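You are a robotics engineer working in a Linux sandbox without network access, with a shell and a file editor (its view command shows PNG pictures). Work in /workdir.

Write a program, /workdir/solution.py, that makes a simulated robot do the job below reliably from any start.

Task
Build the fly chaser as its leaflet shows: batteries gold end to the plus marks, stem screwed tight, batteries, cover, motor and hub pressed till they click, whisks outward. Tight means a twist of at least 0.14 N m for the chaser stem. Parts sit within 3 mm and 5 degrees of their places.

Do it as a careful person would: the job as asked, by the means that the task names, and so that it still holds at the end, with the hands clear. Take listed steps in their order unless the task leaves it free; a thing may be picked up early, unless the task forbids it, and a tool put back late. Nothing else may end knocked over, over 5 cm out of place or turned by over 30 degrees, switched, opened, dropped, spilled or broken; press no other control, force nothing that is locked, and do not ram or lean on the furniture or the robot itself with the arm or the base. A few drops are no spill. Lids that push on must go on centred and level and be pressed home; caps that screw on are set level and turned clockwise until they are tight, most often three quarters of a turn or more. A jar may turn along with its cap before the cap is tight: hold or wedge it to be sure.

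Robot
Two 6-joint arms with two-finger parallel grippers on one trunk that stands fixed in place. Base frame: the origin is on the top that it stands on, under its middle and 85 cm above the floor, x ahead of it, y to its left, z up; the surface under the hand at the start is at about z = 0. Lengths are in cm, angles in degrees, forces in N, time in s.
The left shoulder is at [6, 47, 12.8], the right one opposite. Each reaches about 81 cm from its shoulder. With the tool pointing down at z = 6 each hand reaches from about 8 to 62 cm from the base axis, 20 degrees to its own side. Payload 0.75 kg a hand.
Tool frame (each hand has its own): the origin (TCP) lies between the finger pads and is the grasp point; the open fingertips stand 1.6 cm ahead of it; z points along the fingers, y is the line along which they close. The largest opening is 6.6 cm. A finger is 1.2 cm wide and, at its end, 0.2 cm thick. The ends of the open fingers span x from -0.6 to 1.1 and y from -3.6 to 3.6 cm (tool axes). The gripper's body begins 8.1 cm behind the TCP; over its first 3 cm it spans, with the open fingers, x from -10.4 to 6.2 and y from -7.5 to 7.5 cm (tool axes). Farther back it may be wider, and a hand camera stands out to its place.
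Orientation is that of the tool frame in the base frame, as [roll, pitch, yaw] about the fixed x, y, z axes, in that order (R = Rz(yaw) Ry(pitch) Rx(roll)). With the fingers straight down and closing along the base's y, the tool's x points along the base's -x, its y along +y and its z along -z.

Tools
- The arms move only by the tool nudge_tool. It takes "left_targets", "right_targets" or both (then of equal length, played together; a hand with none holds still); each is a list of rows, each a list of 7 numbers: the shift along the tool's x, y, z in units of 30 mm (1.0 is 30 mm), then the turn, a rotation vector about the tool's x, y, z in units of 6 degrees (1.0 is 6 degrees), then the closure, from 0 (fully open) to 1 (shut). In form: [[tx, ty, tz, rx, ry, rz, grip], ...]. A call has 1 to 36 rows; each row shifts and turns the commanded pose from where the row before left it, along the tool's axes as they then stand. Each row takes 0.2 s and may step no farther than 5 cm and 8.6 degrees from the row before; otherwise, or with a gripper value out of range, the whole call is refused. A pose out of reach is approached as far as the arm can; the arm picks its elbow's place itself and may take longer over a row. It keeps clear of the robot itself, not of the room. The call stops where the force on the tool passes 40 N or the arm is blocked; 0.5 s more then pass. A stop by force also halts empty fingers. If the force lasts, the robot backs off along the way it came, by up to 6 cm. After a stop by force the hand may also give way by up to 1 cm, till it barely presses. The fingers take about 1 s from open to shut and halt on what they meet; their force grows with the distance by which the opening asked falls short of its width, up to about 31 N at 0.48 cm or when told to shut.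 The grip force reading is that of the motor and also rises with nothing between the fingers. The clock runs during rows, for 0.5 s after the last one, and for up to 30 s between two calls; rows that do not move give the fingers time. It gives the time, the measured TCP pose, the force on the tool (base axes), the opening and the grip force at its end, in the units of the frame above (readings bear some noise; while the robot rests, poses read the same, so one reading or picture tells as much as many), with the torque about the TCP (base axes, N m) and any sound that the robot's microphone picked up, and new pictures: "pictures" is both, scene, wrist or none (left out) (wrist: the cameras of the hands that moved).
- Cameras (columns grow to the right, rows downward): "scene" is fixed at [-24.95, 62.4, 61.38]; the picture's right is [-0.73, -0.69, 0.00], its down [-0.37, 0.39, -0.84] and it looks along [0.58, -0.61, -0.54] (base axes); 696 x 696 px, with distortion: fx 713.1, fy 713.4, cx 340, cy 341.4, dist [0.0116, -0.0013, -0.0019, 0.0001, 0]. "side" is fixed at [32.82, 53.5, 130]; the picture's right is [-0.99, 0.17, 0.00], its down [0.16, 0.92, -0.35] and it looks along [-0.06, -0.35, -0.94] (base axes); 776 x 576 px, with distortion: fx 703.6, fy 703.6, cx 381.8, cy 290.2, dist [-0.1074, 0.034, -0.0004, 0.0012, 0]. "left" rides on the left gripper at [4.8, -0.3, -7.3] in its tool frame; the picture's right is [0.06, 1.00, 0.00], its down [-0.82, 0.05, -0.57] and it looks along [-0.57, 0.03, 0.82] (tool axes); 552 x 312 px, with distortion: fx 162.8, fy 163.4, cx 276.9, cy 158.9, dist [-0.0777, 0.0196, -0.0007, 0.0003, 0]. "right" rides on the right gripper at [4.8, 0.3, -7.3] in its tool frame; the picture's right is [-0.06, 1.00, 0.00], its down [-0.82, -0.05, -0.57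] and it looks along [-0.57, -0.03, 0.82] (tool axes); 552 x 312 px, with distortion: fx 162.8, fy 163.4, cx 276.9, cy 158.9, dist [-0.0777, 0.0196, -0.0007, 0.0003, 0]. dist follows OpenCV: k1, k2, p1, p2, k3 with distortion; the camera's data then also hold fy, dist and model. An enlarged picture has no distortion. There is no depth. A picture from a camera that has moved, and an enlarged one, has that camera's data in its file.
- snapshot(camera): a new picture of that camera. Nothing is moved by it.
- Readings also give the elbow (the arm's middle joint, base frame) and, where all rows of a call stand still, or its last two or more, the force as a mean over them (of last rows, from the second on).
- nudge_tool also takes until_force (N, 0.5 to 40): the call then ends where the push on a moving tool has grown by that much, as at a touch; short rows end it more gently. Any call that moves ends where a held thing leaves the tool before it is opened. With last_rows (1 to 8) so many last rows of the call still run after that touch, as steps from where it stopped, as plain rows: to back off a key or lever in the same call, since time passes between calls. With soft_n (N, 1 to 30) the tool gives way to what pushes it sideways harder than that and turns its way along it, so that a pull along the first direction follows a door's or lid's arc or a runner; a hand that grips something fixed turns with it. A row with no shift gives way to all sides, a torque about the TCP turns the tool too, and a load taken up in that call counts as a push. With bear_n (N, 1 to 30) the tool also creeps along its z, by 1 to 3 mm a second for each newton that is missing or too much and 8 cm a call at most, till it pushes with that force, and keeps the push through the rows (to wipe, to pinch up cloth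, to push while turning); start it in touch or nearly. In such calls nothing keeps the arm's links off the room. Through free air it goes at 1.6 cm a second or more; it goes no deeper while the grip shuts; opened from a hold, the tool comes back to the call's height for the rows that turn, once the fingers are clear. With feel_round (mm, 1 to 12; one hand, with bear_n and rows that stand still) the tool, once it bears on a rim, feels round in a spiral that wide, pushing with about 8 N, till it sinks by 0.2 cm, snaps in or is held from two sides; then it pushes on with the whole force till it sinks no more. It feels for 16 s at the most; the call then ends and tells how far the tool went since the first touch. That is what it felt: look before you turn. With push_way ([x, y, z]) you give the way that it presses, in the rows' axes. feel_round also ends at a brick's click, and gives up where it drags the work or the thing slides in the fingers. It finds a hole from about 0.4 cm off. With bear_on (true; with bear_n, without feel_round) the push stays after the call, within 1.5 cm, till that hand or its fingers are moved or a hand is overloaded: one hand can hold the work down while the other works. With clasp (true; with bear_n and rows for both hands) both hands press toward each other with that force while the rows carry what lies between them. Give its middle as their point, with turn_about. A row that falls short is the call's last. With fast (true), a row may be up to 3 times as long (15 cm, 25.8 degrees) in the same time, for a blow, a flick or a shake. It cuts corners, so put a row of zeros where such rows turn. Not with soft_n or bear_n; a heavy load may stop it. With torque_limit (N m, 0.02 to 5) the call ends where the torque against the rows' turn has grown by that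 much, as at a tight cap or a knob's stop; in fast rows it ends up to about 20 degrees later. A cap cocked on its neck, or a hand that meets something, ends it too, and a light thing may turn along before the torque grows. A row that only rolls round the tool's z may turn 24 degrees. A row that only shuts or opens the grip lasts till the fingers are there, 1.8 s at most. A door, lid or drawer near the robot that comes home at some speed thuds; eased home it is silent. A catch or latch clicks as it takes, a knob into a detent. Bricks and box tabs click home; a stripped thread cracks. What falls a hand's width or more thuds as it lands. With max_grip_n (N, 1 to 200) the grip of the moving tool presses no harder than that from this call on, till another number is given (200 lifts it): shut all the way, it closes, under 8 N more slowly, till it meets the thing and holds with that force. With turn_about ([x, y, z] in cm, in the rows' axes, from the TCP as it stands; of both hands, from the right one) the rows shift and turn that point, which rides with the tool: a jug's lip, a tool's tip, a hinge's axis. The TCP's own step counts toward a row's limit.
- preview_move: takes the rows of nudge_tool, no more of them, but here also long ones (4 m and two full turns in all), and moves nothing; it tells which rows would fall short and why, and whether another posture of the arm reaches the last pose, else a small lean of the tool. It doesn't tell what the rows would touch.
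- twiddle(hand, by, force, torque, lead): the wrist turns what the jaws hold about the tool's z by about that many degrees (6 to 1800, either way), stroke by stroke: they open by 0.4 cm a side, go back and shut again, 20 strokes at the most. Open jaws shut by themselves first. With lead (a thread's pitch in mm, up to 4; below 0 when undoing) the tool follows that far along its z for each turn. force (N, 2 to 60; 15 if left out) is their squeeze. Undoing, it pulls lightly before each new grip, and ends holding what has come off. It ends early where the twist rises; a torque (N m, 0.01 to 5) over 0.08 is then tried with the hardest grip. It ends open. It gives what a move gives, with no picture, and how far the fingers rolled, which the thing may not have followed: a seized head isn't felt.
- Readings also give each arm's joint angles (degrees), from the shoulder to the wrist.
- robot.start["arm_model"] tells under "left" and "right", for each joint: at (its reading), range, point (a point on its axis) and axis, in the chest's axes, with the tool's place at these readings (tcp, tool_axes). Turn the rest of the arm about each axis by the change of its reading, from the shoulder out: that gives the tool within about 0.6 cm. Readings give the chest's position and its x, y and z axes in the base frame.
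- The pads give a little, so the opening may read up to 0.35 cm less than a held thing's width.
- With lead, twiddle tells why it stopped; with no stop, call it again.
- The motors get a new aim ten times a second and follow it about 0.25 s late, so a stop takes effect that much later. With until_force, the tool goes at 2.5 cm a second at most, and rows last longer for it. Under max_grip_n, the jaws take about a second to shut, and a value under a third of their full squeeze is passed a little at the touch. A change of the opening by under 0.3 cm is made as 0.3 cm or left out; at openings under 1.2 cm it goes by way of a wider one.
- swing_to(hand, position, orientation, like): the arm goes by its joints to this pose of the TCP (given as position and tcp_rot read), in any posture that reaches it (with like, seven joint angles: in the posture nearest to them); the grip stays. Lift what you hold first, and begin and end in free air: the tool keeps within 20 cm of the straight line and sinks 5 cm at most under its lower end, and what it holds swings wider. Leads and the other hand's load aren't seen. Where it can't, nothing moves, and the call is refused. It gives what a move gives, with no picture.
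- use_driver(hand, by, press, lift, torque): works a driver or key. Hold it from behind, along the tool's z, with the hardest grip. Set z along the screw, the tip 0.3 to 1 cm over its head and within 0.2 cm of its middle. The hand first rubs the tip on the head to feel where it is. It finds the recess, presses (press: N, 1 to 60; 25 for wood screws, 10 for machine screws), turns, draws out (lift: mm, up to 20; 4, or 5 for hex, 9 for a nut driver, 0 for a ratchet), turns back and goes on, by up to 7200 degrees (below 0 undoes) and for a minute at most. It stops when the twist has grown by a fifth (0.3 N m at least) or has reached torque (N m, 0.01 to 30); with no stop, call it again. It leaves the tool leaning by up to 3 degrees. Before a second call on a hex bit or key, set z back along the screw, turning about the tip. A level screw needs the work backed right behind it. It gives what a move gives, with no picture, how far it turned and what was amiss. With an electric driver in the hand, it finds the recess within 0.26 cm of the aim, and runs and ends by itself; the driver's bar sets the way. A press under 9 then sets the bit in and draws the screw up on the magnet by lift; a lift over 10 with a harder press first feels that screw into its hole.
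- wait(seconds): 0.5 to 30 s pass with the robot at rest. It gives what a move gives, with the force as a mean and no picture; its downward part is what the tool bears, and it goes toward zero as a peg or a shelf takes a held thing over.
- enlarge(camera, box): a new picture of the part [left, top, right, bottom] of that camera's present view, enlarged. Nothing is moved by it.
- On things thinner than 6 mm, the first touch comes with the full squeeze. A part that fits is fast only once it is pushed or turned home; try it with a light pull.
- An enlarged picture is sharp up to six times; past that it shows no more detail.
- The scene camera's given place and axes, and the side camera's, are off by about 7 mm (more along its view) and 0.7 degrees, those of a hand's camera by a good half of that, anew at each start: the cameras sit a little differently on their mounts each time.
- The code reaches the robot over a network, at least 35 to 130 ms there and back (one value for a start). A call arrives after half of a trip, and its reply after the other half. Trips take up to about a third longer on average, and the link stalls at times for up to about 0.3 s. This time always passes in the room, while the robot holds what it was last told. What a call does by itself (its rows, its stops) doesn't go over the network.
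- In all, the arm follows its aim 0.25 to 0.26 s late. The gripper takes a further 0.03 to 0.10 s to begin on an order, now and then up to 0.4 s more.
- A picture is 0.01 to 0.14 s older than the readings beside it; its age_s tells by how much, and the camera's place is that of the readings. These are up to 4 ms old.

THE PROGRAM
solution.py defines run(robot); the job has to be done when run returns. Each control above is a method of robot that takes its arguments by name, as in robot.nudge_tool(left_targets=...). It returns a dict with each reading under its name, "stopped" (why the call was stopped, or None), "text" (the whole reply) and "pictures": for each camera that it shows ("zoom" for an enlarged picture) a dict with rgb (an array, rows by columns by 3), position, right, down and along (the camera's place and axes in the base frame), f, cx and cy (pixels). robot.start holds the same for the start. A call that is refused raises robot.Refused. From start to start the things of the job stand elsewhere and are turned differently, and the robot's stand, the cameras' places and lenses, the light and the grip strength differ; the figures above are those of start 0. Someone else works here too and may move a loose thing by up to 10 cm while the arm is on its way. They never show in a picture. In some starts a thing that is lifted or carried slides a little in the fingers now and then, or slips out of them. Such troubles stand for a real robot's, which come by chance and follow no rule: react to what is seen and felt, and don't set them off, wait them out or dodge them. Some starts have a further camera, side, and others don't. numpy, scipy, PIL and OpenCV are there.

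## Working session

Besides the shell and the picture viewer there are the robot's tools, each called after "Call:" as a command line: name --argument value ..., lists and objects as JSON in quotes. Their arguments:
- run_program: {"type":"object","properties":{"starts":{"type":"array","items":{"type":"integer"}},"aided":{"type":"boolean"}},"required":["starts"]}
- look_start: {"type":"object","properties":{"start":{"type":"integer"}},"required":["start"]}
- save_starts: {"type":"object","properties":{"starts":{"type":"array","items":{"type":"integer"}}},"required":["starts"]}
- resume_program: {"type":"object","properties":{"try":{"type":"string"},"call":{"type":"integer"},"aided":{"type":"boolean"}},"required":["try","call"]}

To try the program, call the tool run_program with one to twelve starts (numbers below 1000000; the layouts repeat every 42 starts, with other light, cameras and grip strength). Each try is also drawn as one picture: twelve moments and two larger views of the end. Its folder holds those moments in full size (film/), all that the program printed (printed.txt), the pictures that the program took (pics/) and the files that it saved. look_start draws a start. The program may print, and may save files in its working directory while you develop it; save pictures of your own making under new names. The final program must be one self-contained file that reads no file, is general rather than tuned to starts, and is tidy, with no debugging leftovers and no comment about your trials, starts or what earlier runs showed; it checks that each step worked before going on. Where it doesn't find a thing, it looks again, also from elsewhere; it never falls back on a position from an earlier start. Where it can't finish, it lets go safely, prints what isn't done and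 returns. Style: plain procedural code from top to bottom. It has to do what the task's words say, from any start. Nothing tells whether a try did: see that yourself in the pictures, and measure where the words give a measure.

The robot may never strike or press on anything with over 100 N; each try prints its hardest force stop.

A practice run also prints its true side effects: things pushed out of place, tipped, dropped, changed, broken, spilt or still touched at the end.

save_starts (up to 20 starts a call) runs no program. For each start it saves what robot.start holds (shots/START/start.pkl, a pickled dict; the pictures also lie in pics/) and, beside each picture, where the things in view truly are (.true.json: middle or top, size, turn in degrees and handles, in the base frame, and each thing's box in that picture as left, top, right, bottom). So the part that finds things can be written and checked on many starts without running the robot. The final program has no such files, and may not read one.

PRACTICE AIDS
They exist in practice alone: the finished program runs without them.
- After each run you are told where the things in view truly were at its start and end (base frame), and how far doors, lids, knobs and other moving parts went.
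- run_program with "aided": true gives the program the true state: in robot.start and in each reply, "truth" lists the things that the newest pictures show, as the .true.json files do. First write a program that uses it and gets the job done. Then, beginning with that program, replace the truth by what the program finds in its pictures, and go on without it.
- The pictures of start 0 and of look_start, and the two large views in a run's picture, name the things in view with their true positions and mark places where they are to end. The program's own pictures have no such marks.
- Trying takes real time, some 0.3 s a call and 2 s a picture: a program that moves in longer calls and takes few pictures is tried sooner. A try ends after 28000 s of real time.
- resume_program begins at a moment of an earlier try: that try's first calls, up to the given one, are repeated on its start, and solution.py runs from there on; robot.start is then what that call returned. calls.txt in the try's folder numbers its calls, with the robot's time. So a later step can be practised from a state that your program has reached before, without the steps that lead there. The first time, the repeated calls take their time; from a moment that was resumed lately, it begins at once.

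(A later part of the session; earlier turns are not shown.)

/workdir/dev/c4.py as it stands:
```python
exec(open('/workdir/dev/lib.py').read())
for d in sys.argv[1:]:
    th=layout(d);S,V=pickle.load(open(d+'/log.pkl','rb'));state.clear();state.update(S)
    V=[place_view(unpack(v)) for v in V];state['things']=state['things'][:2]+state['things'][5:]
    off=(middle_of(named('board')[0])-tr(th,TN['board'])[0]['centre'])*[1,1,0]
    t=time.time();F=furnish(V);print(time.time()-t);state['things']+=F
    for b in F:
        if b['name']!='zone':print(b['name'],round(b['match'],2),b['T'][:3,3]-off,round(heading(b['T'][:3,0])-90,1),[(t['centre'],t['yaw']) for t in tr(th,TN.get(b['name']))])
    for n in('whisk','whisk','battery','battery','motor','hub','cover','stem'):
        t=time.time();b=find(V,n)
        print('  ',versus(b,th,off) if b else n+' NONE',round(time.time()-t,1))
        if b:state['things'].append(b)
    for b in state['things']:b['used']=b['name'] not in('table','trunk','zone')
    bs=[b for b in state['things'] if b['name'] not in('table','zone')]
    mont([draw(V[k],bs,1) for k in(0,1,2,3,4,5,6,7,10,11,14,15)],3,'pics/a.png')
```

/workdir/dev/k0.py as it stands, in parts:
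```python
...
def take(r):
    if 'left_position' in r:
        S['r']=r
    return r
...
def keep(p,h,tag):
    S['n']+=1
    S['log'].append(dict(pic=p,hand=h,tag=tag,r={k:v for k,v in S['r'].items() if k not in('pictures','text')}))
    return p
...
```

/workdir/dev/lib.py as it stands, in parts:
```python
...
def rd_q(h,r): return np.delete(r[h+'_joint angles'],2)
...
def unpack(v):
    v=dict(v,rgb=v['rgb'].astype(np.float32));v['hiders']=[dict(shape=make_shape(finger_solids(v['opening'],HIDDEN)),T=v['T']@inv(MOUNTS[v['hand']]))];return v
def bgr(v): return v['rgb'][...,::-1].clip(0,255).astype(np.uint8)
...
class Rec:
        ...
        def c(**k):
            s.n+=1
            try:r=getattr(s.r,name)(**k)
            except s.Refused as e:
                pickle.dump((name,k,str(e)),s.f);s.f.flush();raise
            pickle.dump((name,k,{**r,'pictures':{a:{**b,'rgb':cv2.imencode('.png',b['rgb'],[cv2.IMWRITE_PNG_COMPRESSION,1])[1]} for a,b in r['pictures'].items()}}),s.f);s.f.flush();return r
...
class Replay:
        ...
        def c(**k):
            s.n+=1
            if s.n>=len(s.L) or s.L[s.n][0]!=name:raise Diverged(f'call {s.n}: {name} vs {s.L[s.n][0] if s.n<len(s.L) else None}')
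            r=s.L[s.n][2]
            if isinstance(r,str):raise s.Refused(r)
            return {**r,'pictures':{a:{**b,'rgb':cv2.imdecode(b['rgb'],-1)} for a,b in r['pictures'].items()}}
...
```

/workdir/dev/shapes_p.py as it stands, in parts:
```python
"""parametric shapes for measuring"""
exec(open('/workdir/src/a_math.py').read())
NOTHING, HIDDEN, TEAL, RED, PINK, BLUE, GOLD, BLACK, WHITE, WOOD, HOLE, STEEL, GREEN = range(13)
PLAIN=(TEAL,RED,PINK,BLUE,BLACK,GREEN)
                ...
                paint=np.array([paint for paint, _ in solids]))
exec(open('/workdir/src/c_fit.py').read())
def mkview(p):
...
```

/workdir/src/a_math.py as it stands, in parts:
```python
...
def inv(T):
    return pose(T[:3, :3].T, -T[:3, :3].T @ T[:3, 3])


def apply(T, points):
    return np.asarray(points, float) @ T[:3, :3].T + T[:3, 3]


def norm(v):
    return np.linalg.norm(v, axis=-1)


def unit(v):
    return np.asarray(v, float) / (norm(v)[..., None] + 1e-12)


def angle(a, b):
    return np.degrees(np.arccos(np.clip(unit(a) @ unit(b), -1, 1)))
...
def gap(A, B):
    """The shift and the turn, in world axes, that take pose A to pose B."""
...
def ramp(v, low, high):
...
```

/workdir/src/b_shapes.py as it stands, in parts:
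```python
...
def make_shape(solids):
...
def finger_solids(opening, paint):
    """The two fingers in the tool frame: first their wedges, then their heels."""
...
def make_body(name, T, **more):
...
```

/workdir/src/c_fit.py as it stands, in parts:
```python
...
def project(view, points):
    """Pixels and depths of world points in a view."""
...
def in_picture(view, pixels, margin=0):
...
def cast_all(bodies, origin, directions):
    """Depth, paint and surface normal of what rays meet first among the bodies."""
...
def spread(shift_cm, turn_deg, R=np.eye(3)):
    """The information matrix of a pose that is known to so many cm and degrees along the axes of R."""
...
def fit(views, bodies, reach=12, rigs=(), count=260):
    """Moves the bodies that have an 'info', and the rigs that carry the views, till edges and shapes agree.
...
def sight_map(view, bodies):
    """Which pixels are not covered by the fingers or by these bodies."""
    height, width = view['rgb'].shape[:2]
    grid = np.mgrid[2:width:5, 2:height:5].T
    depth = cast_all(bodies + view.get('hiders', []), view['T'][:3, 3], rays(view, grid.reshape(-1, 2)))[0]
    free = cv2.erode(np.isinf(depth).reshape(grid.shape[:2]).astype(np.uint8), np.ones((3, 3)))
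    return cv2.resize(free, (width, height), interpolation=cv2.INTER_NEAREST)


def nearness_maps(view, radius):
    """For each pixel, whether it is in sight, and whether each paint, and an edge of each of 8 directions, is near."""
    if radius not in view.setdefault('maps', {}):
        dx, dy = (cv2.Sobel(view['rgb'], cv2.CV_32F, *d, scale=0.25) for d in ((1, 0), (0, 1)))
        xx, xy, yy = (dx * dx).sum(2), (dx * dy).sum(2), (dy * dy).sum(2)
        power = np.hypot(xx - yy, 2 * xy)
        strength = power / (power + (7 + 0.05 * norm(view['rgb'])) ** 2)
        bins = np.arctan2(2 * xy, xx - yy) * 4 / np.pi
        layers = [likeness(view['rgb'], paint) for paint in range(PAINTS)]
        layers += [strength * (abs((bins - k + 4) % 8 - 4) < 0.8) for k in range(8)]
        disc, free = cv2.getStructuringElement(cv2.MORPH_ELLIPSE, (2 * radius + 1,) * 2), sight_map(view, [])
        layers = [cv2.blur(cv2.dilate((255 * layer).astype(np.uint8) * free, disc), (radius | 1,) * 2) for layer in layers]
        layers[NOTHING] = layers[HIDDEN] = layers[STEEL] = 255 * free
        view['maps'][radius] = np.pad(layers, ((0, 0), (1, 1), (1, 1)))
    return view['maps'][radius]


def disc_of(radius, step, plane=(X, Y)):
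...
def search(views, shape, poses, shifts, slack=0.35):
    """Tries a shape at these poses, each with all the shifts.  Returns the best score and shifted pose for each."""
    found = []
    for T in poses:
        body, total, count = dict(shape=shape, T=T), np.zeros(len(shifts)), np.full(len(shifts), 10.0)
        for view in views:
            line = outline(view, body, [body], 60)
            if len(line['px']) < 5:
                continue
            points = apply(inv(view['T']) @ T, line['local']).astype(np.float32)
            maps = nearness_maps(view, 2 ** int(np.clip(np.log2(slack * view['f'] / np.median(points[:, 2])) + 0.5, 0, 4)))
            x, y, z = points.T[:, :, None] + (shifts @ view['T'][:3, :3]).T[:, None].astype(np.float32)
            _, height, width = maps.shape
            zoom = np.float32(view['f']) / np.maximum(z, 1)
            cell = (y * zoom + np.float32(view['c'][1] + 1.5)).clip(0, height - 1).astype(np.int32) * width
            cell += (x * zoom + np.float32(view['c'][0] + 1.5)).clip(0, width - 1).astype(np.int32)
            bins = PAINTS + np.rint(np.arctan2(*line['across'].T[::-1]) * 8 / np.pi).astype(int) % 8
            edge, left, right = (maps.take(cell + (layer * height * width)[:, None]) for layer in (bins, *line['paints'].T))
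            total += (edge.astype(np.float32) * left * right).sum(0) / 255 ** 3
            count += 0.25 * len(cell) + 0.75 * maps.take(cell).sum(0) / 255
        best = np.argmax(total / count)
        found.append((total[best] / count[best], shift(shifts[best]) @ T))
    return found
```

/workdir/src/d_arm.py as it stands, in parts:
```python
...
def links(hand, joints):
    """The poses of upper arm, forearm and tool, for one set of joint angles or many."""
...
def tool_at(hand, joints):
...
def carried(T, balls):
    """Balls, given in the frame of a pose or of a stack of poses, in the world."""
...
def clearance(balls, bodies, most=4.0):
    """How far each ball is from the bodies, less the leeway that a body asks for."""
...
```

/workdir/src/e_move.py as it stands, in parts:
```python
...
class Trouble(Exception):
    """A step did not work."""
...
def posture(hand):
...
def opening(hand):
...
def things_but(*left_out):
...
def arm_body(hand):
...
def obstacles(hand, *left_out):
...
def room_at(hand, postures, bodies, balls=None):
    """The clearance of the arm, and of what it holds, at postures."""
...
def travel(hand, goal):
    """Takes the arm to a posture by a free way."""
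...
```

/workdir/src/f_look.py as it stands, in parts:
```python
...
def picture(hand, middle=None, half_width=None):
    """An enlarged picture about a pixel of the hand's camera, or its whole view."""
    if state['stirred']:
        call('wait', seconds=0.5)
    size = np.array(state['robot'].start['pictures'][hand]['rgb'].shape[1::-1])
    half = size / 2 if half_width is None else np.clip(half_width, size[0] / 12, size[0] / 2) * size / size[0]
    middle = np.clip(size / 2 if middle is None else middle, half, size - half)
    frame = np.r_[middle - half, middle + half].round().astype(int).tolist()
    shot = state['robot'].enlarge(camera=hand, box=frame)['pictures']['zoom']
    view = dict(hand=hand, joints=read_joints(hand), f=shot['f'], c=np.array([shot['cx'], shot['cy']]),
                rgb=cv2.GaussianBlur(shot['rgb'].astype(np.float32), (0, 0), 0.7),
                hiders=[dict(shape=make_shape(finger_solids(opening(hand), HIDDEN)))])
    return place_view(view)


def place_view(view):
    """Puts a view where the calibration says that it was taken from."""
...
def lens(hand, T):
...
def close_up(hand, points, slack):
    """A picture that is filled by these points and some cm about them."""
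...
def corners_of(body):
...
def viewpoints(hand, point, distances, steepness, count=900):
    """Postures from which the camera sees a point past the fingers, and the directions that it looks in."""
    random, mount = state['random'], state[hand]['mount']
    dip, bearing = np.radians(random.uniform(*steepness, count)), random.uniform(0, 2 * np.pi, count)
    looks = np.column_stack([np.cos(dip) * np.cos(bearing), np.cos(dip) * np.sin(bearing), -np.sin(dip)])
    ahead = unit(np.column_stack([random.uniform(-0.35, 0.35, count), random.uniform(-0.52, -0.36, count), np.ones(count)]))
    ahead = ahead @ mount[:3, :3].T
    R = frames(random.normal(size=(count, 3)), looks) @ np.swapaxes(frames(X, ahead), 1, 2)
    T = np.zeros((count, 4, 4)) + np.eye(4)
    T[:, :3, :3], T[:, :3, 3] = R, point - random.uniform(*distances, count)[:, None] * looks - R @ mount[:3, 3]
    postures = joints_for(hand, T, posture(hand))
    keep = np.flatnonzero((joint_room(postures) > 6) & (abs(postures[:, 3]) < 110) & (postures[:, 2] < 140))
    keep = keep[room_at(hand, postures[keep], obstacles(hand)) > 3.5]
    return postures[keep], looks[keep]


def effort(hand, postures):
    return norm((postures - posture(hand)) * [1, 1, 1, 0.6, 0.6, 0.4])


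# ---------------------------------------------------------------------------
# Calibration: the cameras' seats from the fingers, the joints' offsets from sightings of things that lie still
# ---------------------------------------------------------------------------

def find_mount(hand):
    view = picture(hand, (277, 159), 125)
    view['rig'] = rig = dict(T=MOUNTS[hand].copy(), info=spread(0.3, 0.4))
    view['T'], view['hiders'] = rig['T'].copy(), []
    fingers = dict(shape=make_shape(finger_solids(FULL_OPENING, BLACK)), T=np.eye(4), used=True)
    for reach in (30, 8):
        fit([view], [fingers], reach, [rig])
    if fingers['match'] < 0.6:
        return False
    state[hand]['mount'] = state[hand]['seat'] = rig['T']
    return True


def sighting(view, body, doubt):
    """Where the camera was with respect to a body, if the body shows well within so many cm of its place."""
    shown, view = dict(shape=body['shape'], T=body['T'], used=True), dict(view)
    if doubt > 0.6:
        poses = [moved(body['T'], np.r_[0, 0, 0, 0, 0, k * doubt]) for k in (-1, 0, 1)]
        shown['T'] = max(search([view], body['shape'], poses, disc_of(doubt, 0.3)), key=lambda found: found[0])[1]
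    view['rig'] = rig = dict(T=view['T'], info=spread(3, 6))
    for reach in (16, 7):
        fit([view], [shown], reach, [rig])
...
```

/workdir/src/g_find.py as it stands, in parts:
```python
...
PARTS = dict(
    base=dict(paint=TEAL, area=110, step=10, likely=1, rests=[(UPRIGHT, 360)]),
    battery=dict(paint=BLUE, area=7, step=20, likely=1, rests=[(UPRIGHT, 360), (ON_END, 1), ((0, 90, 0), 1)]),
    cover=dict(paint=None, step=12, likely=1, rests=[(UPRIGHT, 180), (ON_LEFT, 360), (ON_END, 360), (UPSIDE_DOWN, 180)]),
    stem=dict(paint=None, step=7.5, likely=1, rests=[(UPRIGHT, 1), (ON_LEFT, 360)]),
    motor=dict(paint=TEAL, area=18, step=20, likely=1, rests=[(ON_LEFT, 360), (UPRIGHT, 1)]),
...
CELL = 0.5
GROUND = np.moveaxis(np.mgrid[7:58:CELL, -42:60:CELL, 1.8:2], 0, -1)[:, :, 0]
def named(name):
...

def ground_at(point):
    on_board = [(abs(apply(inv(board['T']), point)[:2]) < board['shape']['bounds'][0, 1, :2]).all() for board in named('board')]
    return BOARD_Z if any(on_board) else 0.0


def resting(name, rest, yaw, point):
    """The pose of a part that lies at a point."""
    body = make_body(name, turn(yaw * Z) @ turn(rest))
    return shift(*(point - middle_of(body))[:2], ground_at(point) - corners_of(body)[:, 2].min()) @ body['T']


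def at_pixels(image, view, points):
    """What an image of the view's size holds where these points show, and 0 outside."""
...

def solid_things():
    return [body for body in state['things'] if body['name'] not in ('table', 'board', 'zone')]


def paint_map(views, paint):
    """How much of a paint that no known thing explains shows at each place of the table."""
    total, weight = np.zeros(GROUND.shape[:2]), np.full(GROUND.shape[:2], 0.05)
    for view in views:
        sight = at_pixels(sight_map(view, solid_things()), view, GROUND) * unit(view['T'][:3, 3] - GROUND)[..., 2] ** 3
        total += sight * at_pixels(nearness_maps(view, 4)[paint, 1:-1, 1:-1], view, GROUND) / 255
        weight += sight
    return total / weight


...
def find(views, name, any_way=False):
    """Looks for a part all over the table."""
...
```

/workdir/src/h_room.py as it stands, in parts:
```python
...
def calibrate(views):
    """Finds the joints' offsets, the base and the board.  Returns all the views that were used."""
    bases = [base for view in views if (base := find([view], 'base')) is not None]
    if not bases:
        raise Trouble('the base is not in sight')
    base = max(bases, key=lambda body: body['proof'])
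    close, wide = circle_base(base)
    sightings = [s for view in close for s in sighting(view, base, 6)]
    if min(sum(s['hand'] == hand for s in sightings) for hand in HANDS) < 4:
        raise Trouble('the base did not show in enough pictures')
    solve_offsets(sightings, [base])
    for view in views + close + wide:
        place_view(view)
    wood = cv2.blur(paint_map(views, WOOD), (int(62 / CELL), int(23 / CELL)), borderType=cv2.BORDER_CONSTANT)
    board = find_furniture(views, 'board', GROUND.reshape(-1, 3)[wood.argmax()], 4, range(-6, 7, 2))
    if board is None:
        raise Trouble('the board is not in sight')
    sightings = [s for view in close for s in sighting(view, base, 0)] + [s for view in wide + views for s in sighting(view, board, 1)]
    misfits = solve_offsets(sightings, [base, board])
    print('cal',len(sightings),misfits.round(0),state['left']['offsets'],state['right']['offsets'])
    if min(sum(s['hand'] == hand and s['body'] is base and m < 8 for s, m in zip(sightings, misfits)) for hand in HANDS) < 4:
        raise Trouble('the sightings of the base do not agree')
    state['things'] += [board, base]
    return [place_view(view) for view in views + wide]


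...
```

View /workdir/pics/a.png

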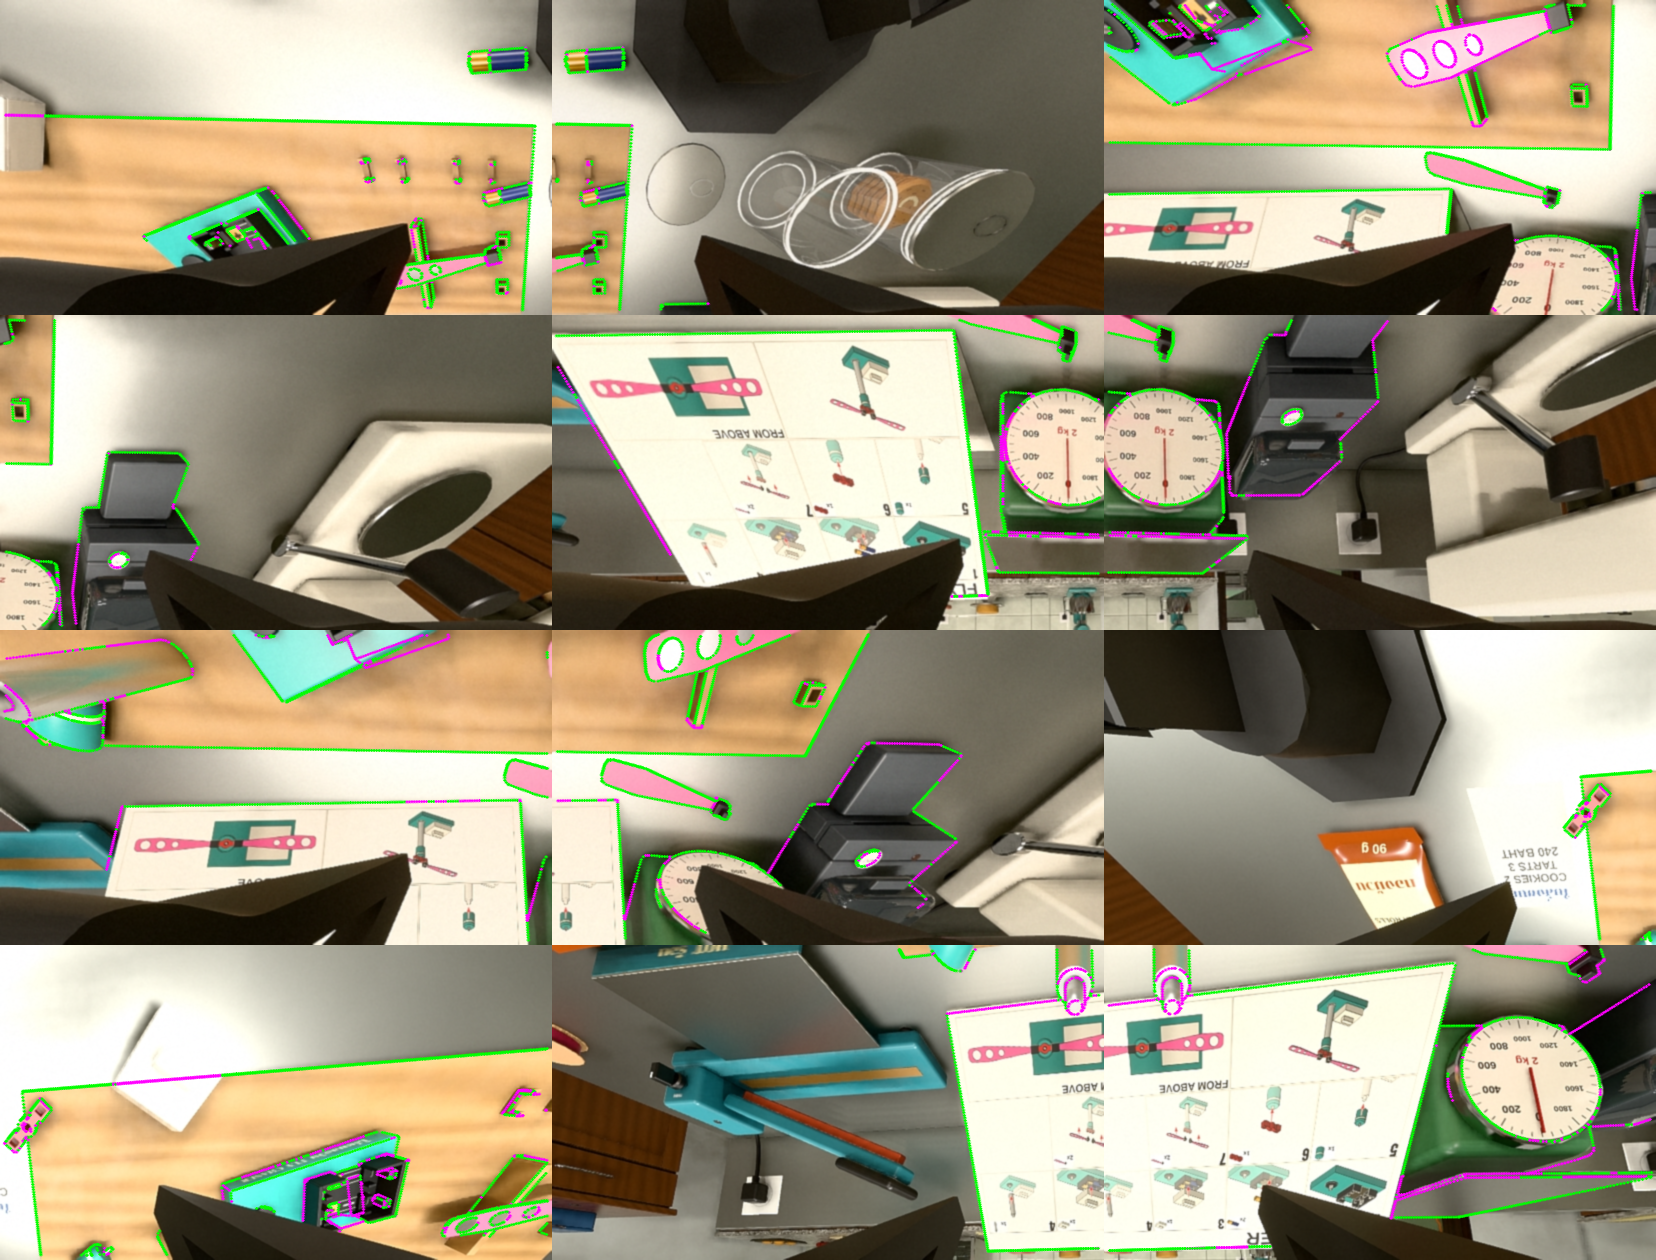

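```bash
cd /workdir && python3 - <<'E'
s=open('src/c_fit.py').read()
s=s.replace('''    """For each pixel, whether it is in sight, and whether each paint, and an edge of each of 8 directions, is near."""
    if radius not in view.setdefault('maps', {}):''','''    """For each pixel, whether each paint, and an edge of each of 8 directions, is near."""
    if radius not in view['maps']:''')
s=s.replace('''        disc, free = cv2.getStructuringElement(cv2.MORPH_ELLIPSE, (2 * radius + 1,) * 2), sight_map(view, [])
        layers = [cv2.blur(cv2.dilate((255 * layer).astype(np.uint8) * free, disc), (radius | 1,) * 2) for layer in layers]
        layers[NOTHING] = layers[HIDDEN] = layers[STEEL] = 255 * free
        view['maps'][radius] = np.pad(layers, ((0, 0), (1, 1), (1, 1)))
''','''        disc = cv2.getStructuringElement(cv2.MORPH_ELLIPSE, (2 * radius + 1,) * 2)
        layers = np.array([cv2.blur(cv2.dilate((255 * layer).astype(np.uint8), disc), (radius | 1,) * 2) for layer in layers])
        layers[[NOTHING, HIDDEN, STEEL, HOLE]] = 255
        view['maps'][radius] = layers
''')
s=s.replace("""    return cv2.resize(free, (width, height), interpolation=cv2.INTER_NEAREST)
""","""    return np.pad(cv2.resize(free, (width - 2, height - 2), interpolation=cv2.INTER_NEAREST), 1)
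""")
s=s.replace("np.float32(view['c'][1] + 1.5)","np.float32(view['c'][1] + 0.5)").replace("np.float32(view['c'][0] + 1.5)","np.float32(view['c'][0] + 0.5)")
s=s.replace("""            total += (edge.astype(np.float32) * left * right).sum(0) / 255 ** 3
            count += 0.25 * len(cell) + 0.75 * maps.take(cell).sum(0) / 255
""","""            shown = view['open'].take(cell)
            total += ((edge * shown).astype(np.float32) * left * right).sum(0) / 255 ** 3
            count += 0.25 * len(cell) + 0.75 * shown.sum(0)
""")
open('src/c_fit.py','w').write(s)
s=open('src/f_look.py').read()
s=s.replace("""                rgb=cv2.GaussianBlur(shot['rgb'].astype(np.float32), (0, 0), 0.7),
""","""                rgb=cv2.GaussianBlur(shot['rgb'].astype(np.float32), (0, 0), 0.7), maps={},
""").replace("""    return place_view(view)
""","""    return dict(place_view(view), open=sight_map(view, []))
""")
s=s.replace("""    keep = keep[room_at(hand, postures[keep], obstacles(hand)) > 3.5]
    return postures[keep], looks[keep]
""","""    keep = keep[room_at(hand, postures[keep], obstacles(hand)) > 3.2]
    return postures[keep], looks[keep]
""")
s=s.replace('''def effort(hand, postures):
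    return norm((postures - posture(hand)) * [1, 1, 1, 0.6, 0.6, 0.4])
''','''def effort(hand, postures):
    return norm((postures - posture(hand)) * [1, 1, 1, 0.6, 0.6, 0.4])


def share_in_sight(hand, joints, points, bodies):
    """The share of the points that the hand's camera would see from a posture."""
    T, other = tool_at(hand, joints), arm_body(OTHER[hand])['balls'][FINGERS:]
    camera = lens(hand, T)
    eye, fingers = camera['T'][:3, 3], dict(shape=make_shape(finger_solids(opening(hand), HIDDEN)), T=T)
    passing = cdist(np.linspace(eye, points.mean(0), 12), other[:, :3]) - other[:, 3]
    clear = (cast_all(bodies + [fingers], eye, points - eye)[0] > 0.97) & in_picture(camera, project(camera, points)[0], 6)
    return clear.mean() * (passing.min() > 0.5)


def look_at(hand, points, bodies, earlier=(), distances=(14, 22), steepness=(45, 85), slack=2.0):
    """Takes a close-up of points from where these bodies do not hide them, and from another side than in earlier views."""
    middle = points.mean(0)
    for farther in (0, 8, 16):
        postures, looks = viewpoints(hand, middle, np.add(distances, farther), steepness)
        cost = effort(hand, postures)
        for view in earlier:
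            cost += 6 * np.maximum(45 - angle(looks, middle - view['T'][:3, 3]), 0)
        best = np.argsort(cost)[:20]
        hidden = np.array([1 - share_in_sight(hand, joints, points, bodies) for joints in postures[best]])
        if len(best) and hidden.min() < 0.35:
            travel(hand, postures[best[np.argmin(cost[best] + 400 * hidden)]])
            return close_up(hand, points, slack)
    raise Trouble(f'the {hand} camera finds no free view')
''')
open('src/f_look.py','w').write(s)
s=open('src/g_find.py').read()
s=s.replace("cover=dict(paint=None, step","cover=dict(paint=WHITE, area=50, step")
a=s.index('def paint_map')
s=s[:a]+'''def unexplained(views, *left_out):
    """Copies of views in which the known things are covered up."""
    return [dict(view, open=sight_map(view, solid_things(*left_out))) for view in views]


def paint_map(views, paint):
    """How much of a paint shows at each place of the table."""
    total, weight = np.zeros(GROUND.shape[:2]), np.full(GROUND.shape[:2], 0.05)
    for view in views:
        sight = at_pixels(view['open'], view, GROUND) * unit(view['T'][:3, 3] - GROUND)[..., 2] ** 3
        total += sight * at_pixels(nearness_maps(view, 4)[paint], view, GROUND) / 255
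        weight += sight
    return total / weight


def patches(views, paint, area):
    """The middles of the patches of a paint, first those whose area is nearest to this; white stands out only on the board."""
    mask = (paint_map(views, paint) > 0.35) & ((paint != WHITE) | on_board(GROUND, 1.5))
    count, labels = cv2.connectedComponents(cv2.morphologyEx(mask.astype(np.uint8), cv2.MORPH_CLOSE, np.ones((3, 3))))
    cells = [GROUND[labels == k] for k in range(1, count)]
    cells = sorted((c for c in cells if len(c) * CELL ** 2 > area / 12), key=lambda c: abs(np.log(len(c) * CELL ** 2 / area)))
    return [(c.min(0) + c.max(0)) / 2 for c in cells[:6]]


def best_views(views, points, count):
    """The views that show these points best, from different sides."""
    toward = np.array([view['T'][:3, 3] for view in views]) - np.mean(points, 0)
    worth = np.array([at_pixels(view['open'], view, points).mean() ** 2 * min(view['f'] / far, 14)
                      for view, far in zip(views, norm(toward))]) * unit(toward)[:, 2]
    chosen = []
    while len(chosen) < count and worth.max() > 0.2:
        chosen.append(views[worth.argmax()])
        worth *= (0.3 + 0.7 * ramp(angle(toward, toward[worth.argmax()]), 0, 30)) * (worth < worth.max())
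    return chosen


def guesses(views, name, point, radius, rests):
    """The best scores and poses of a part near a point: for each way of lying, two that point differently."""
    part, found = PARTS[name], []
    near = best_views(views, point + disc_of(radius, radius / 2), 2 if part['paint'] in PLAIN else 4)
    for rest, span in rests:
        poses = [resting(name, rest, yaw, point) for yaw in np.arange(0, span, part['step'])]
        tried = sorted(search(near, SHAPES[name], poses, disc_of(radius, 0.45)), key=lambda guess: -guess[0])
        found += tried[:1] + [guess for guess in tried if norm(gap(guess[1], tried[0][1])[3:]) > 70][:1]
    return found


def refine(views, body, reach, doubt=(0.8, 10, np.eye(3)), stands_for=None):
    """Fits a body to views, among the other things; returns how well it matches."""
    trial = dict(shape=body['shape'], T=body['T'], info=spread(*doubt))
    others = [other for other in things_but(body, stands_for) if other['name'] not in ('table', 'zone', 'trunk')]
    fit(views, [trial] + [dict(shape=other['shape'], T=other['T']) for other in others], reach, count=160)
    body.update({key: trial[key] for key in ('T', 'match', 'seen', 'proof', 'cov')})
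    return body['match'] if body['seen'] > 25 else 0.0


def skin_of(body):
    return apply(body['T'], body['shape']['skin'][:, :3])


def fitted(views, name, found, stands_for=None):
    """The best guesses that match once they are fitted, and lie on the table and not within other things."""
    found = sorted(found, key=lambda guess: -guess[0])[:6]
    bodies = [make_body(name, T) for score, T in found if score > max(0.6 * found[0][0], 0.08)]
    bodies = [body for body in bodies if refine(best_views(views, skin_of(body), 4), body, 10, stands_for=stands_for) > 0.38]
    return [body for body in bodies if corners_of(body)[:, 2].min() < 3.5
            and clearance(carried(body['T'], body['shape']['skin']), solid_things(stands_for)).min() > -1.2]


def find_near(views, name, point, radius, rests, stands_for=None):
    """The pose of a part near a point that most of the views' edges speak for."""
    bodies = fitted(views, name, guesses(views, name, point, radius, rests), stands_for)
    return max(bodies, key=lambda body: body['proof'] * (1 + 0.1 * body['T'][2, 2]), default=None)


def sightings_of(views, name, any_way=False):
    """Yields the places on the table where a part may lie, the likeliest first."""
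    part, views = PARTS[name], unexplained(views)
    rests, weak = part['rests'][:None if any_way else part['likely']], []
    for point in patches(views, part['paint'], part['area']) if part['paint'] else ():
        body = find_near(views, name, point, 4, rests)
        if body is not None and body['match'] > 0.55:
            yield body
        elif body is not None:
            weak.append(body)
    yield from sorted(weak, key=lambda body: -body['match'])
    if part['paint'] not in PLAIN:
        found = [guess for point in GROUND[8::18, 8::18].reshape(-1, 3) for guess in guesses(views, name, point, 6.4, rests)]
        yield from sorted(fitted(views, name, found), key=lambda body: -body['match'])
'''
s=s.replace('''def ground_at(point):
    on_board = [(abs(apply(inv(board['T']), point)[:2]) < board['shape']['bounds'][0, 1, :2]).all() for board in named('board')]
    return BOARD_Z if any(on_board) else 0.0
''','''def on_board(points, margin=0.0):
    return np.any([(abs(apply(inv(board['T']), points)[..., :2]) < board['shape']['bounds'][0, 1, :2] - margin).all(-1)
                   for board in named('board')], 0)
''').replace("ground_at(point) - corners","BOARD_Z * on_board(point) - corners")
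s=s.replace('''def solid_things():
    return [body for body in state['things'] if''','''def solid_things(*left_out):
    return [body for body in things_but(*left_out) if''')
s=s.replace("def sightings_of","def candidates")
open('src/g_find.py','w').write(s)
s=open('src/h_room.py').read()
s=s.replace("""    bases = [base for view in views if (base := find([view], 'base')) is not None]
""","""    bases = [base for view in views for base in islice(candidates([view], 'base'), 1)]
""")
open('src/h_room.py','w').write(s)
s=open('src/a_math.py').read()
s="from itertools import islice\n\n"+s
open('src/a_math.py','w').write(s)
s=open('dev/lib.py').read()
s=s.replace("T=v['T']@inv(MOUNTS[v['hand']]))];return v","T=v['T']@inv(state[v['hand']]['mount']))];v['maps']={};v['open']=sight_map(v,[]);return v")
open('dev/lib.py','w').write(s)
E
sed -i 's/b=find(V,n)/b=next(candidates(V,n),None)/' dev/c4.py; python3 dev/c4.py runs/017_start33 runs/017_start10
```

```text
2.876453399658203
leaflet 0.8 [58.74 -5.1   0.03] -87.6 [([58.8, -5.0, 13.3], -87.0)]
scale 0.56 [59.41 29.89  0.27] -86.2 [([59.5, 29.8, 8.5], -86.0)]
printer 0.44 [58.31 46.78  0.07] -90.6 []
   whisk    m0.73 d[ 0.23 -0.04  0.13] yaw -0 tilt 9/0 4.5
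   whisk    m0.83 d[ 0.02 -0.1   0.22] yaw -0 tilt 12/12 2.1
   battery  m0.75 d[ 0.06 -0.06  0.12] yaw -0 tilt 3/11 0.9
   battery  m0.84 d[ 0.09 -0.02 -0.02] yaw 0 tilt 9/162 1.1
   motor    m0.84 d[ 0.03 -0.06  0.07] yaw -90 tilt 89/90 1.1
   hub      m0.69 d[0.02 0.01 0.04] yaw 180 tilt 2/0 1.2
   cover    m0.66 d[-0.03 -0.07  0.12] yaw -180 tilt 0/0 1.0
   stem     m0.59 d[ 0.04 -0.08  0.05] yaw -80 tilt 0/0 6.2
3.5132570266723633
leaflet 0.82 [53.41 -2.63 -0.05] -89.1 [([53.5, -2.4, 13.3], -89.0)]
scale 0.52 [58.22 29.48  0.33] -95.6 [([58.0, 29.7, 8.5], -95.0)]
printer 0.5 [53.42 46.72  0.08] -90.5 []
   whisk    m0.65 d[ 0.1  -0.01  0.15] yaw -0 tilt 1/0 7.2
   whisk    m0.90 d[ 0.07 -0.06  0.12] yaw -0 tilt 177/178 2.8
   battery  m0.88 d[0.15 0.05 0.16] yaw -0 tilt 15/54 0.9
   battery  m0.82 d[ 0.2  -0.01  0.15] yaw 0 tilt 2/11 0.8
   motor    m0.74 d[-0.16 -0.02  0.19] yaw -91 tilt 90/90 1.2
   hub      m0.71 d[-0.12 -0.05  0.14] yaw -180 tilt 180/0 1.5
   cover    m0.55 d[-0.03 -0.02  0.13] yaw -1 tilt 9/9 1.9
   stem     m0.59 d[-0.12 -0.02  0.19] yaw -93 tilt 0/0 4.0
```

```bash
cd /workdir && cat > dev/sag.py <<'E'
exec(open('/workdir/dev/lib.py').read())
def levers(h,q):
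    def heights(q):
        u,f,t=links(h,q);return np.stack([f[...,2,3],t[...,2,3]-20*t[...,2,2],t[...,2,3]],-1)
    return np.stack([(heights(q+d*.01)-heights(q))/np.radians(.01)/30 for d in np.eye(6)],-2)
sets={}
for s in(24,28,39):
    L=pickle.load(open(f'runs/011_start{s}/log.pkl','rb'))['log'];prev={}
    for e in L:
        h=e['h'];q=rd_q(h,e['r'])
        if e['kind']=='swing' and h in prev:sets.setdefault((s,h),[]).append((e['cmd'],q,prev[h]))
        prev[h]=q
for (s,h),D in sets.items():
    c,q,p=map(np.array,zip(*D));G=levers(h,c);o=[]
    for j in range(6):
        A=np.c_[G[:,j]@[.6,1,.3] if j<3 else G[:,j,2],np.sign(c[:,j]-p[:,j]),np.ones(len(c))];k=abs(c[:,j]-p[:,j])>2
        x=np.linalg.lstsq(A[k],(c-q)[k,j],rcond=1e-3)[0];o.append(f"{x} {np.std(A[k]@x-(c-q)[k,j]):.2f}")
    print(s,h[0],' | '.join(o))
E
python3 dev/sag.py
```

```text
24 l [0.   0.27 0.  ] 0.12 | [0.6  0.64 0.28] 0.17 | [0.53 0.52 0.07] 0.17 | [ 0.44  0.29 -0.03] 0.74 | [0.56 0.16 0.01] 0.17 | [0.   0.56 0.16] 0.69
24 r [0.   0.25 0.02] 0.15 | [0.53 0.75 0.15] 0.26 | [-0.26  0.54 -0.96] 0.24 | [0.52 0.27 0.05] 0.26 | [0.59 0.23 0.05] 0.23 | [0.   0.31 0.02] 0.29
28 l [0.   0.29 0.03] 0.10 | [0.53 0.64 0.16] 0.18 | [ 0.2   0.59 -0.34] 0.19 | [0.49 0.28 0.04] 0.33 | [0.57 0.11 0.  ] 0.17 | [0.   0.4  0.04] 0.32
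28 r [0.   0.26 0.01] 0.14 | [0.49 0.67 0.07] 0.20 | [0.69 0.45 0.33] 0.21 | [1.01 0.2  0.01] 0.26 | [ 0.47  0.13 -0.  ] 0.21 | [0.   0.37 0.04] 0.29
39 l [0.   0.19 0.01] 0.16 | [0.72 0.68 0.54] 0.20 | [0.92 0.5  0.55] 0.22 | [ 0.98  0.61 -0.19] 1.72 | [0.44 0.13 0.05] 0.20 | [0.   0.55 0.22] 1.57
39 r [0.   0.16 0.01] 0.14 | [0.63 0.73 0.37] 0.23 | [0.49 0.58 0.05] 0.26 | [ 0.7   0.22 -0.06] 0.22 | [0.22 0.19 0.  ] 0.21 | [0.   0.49 0.13] 0.21
```

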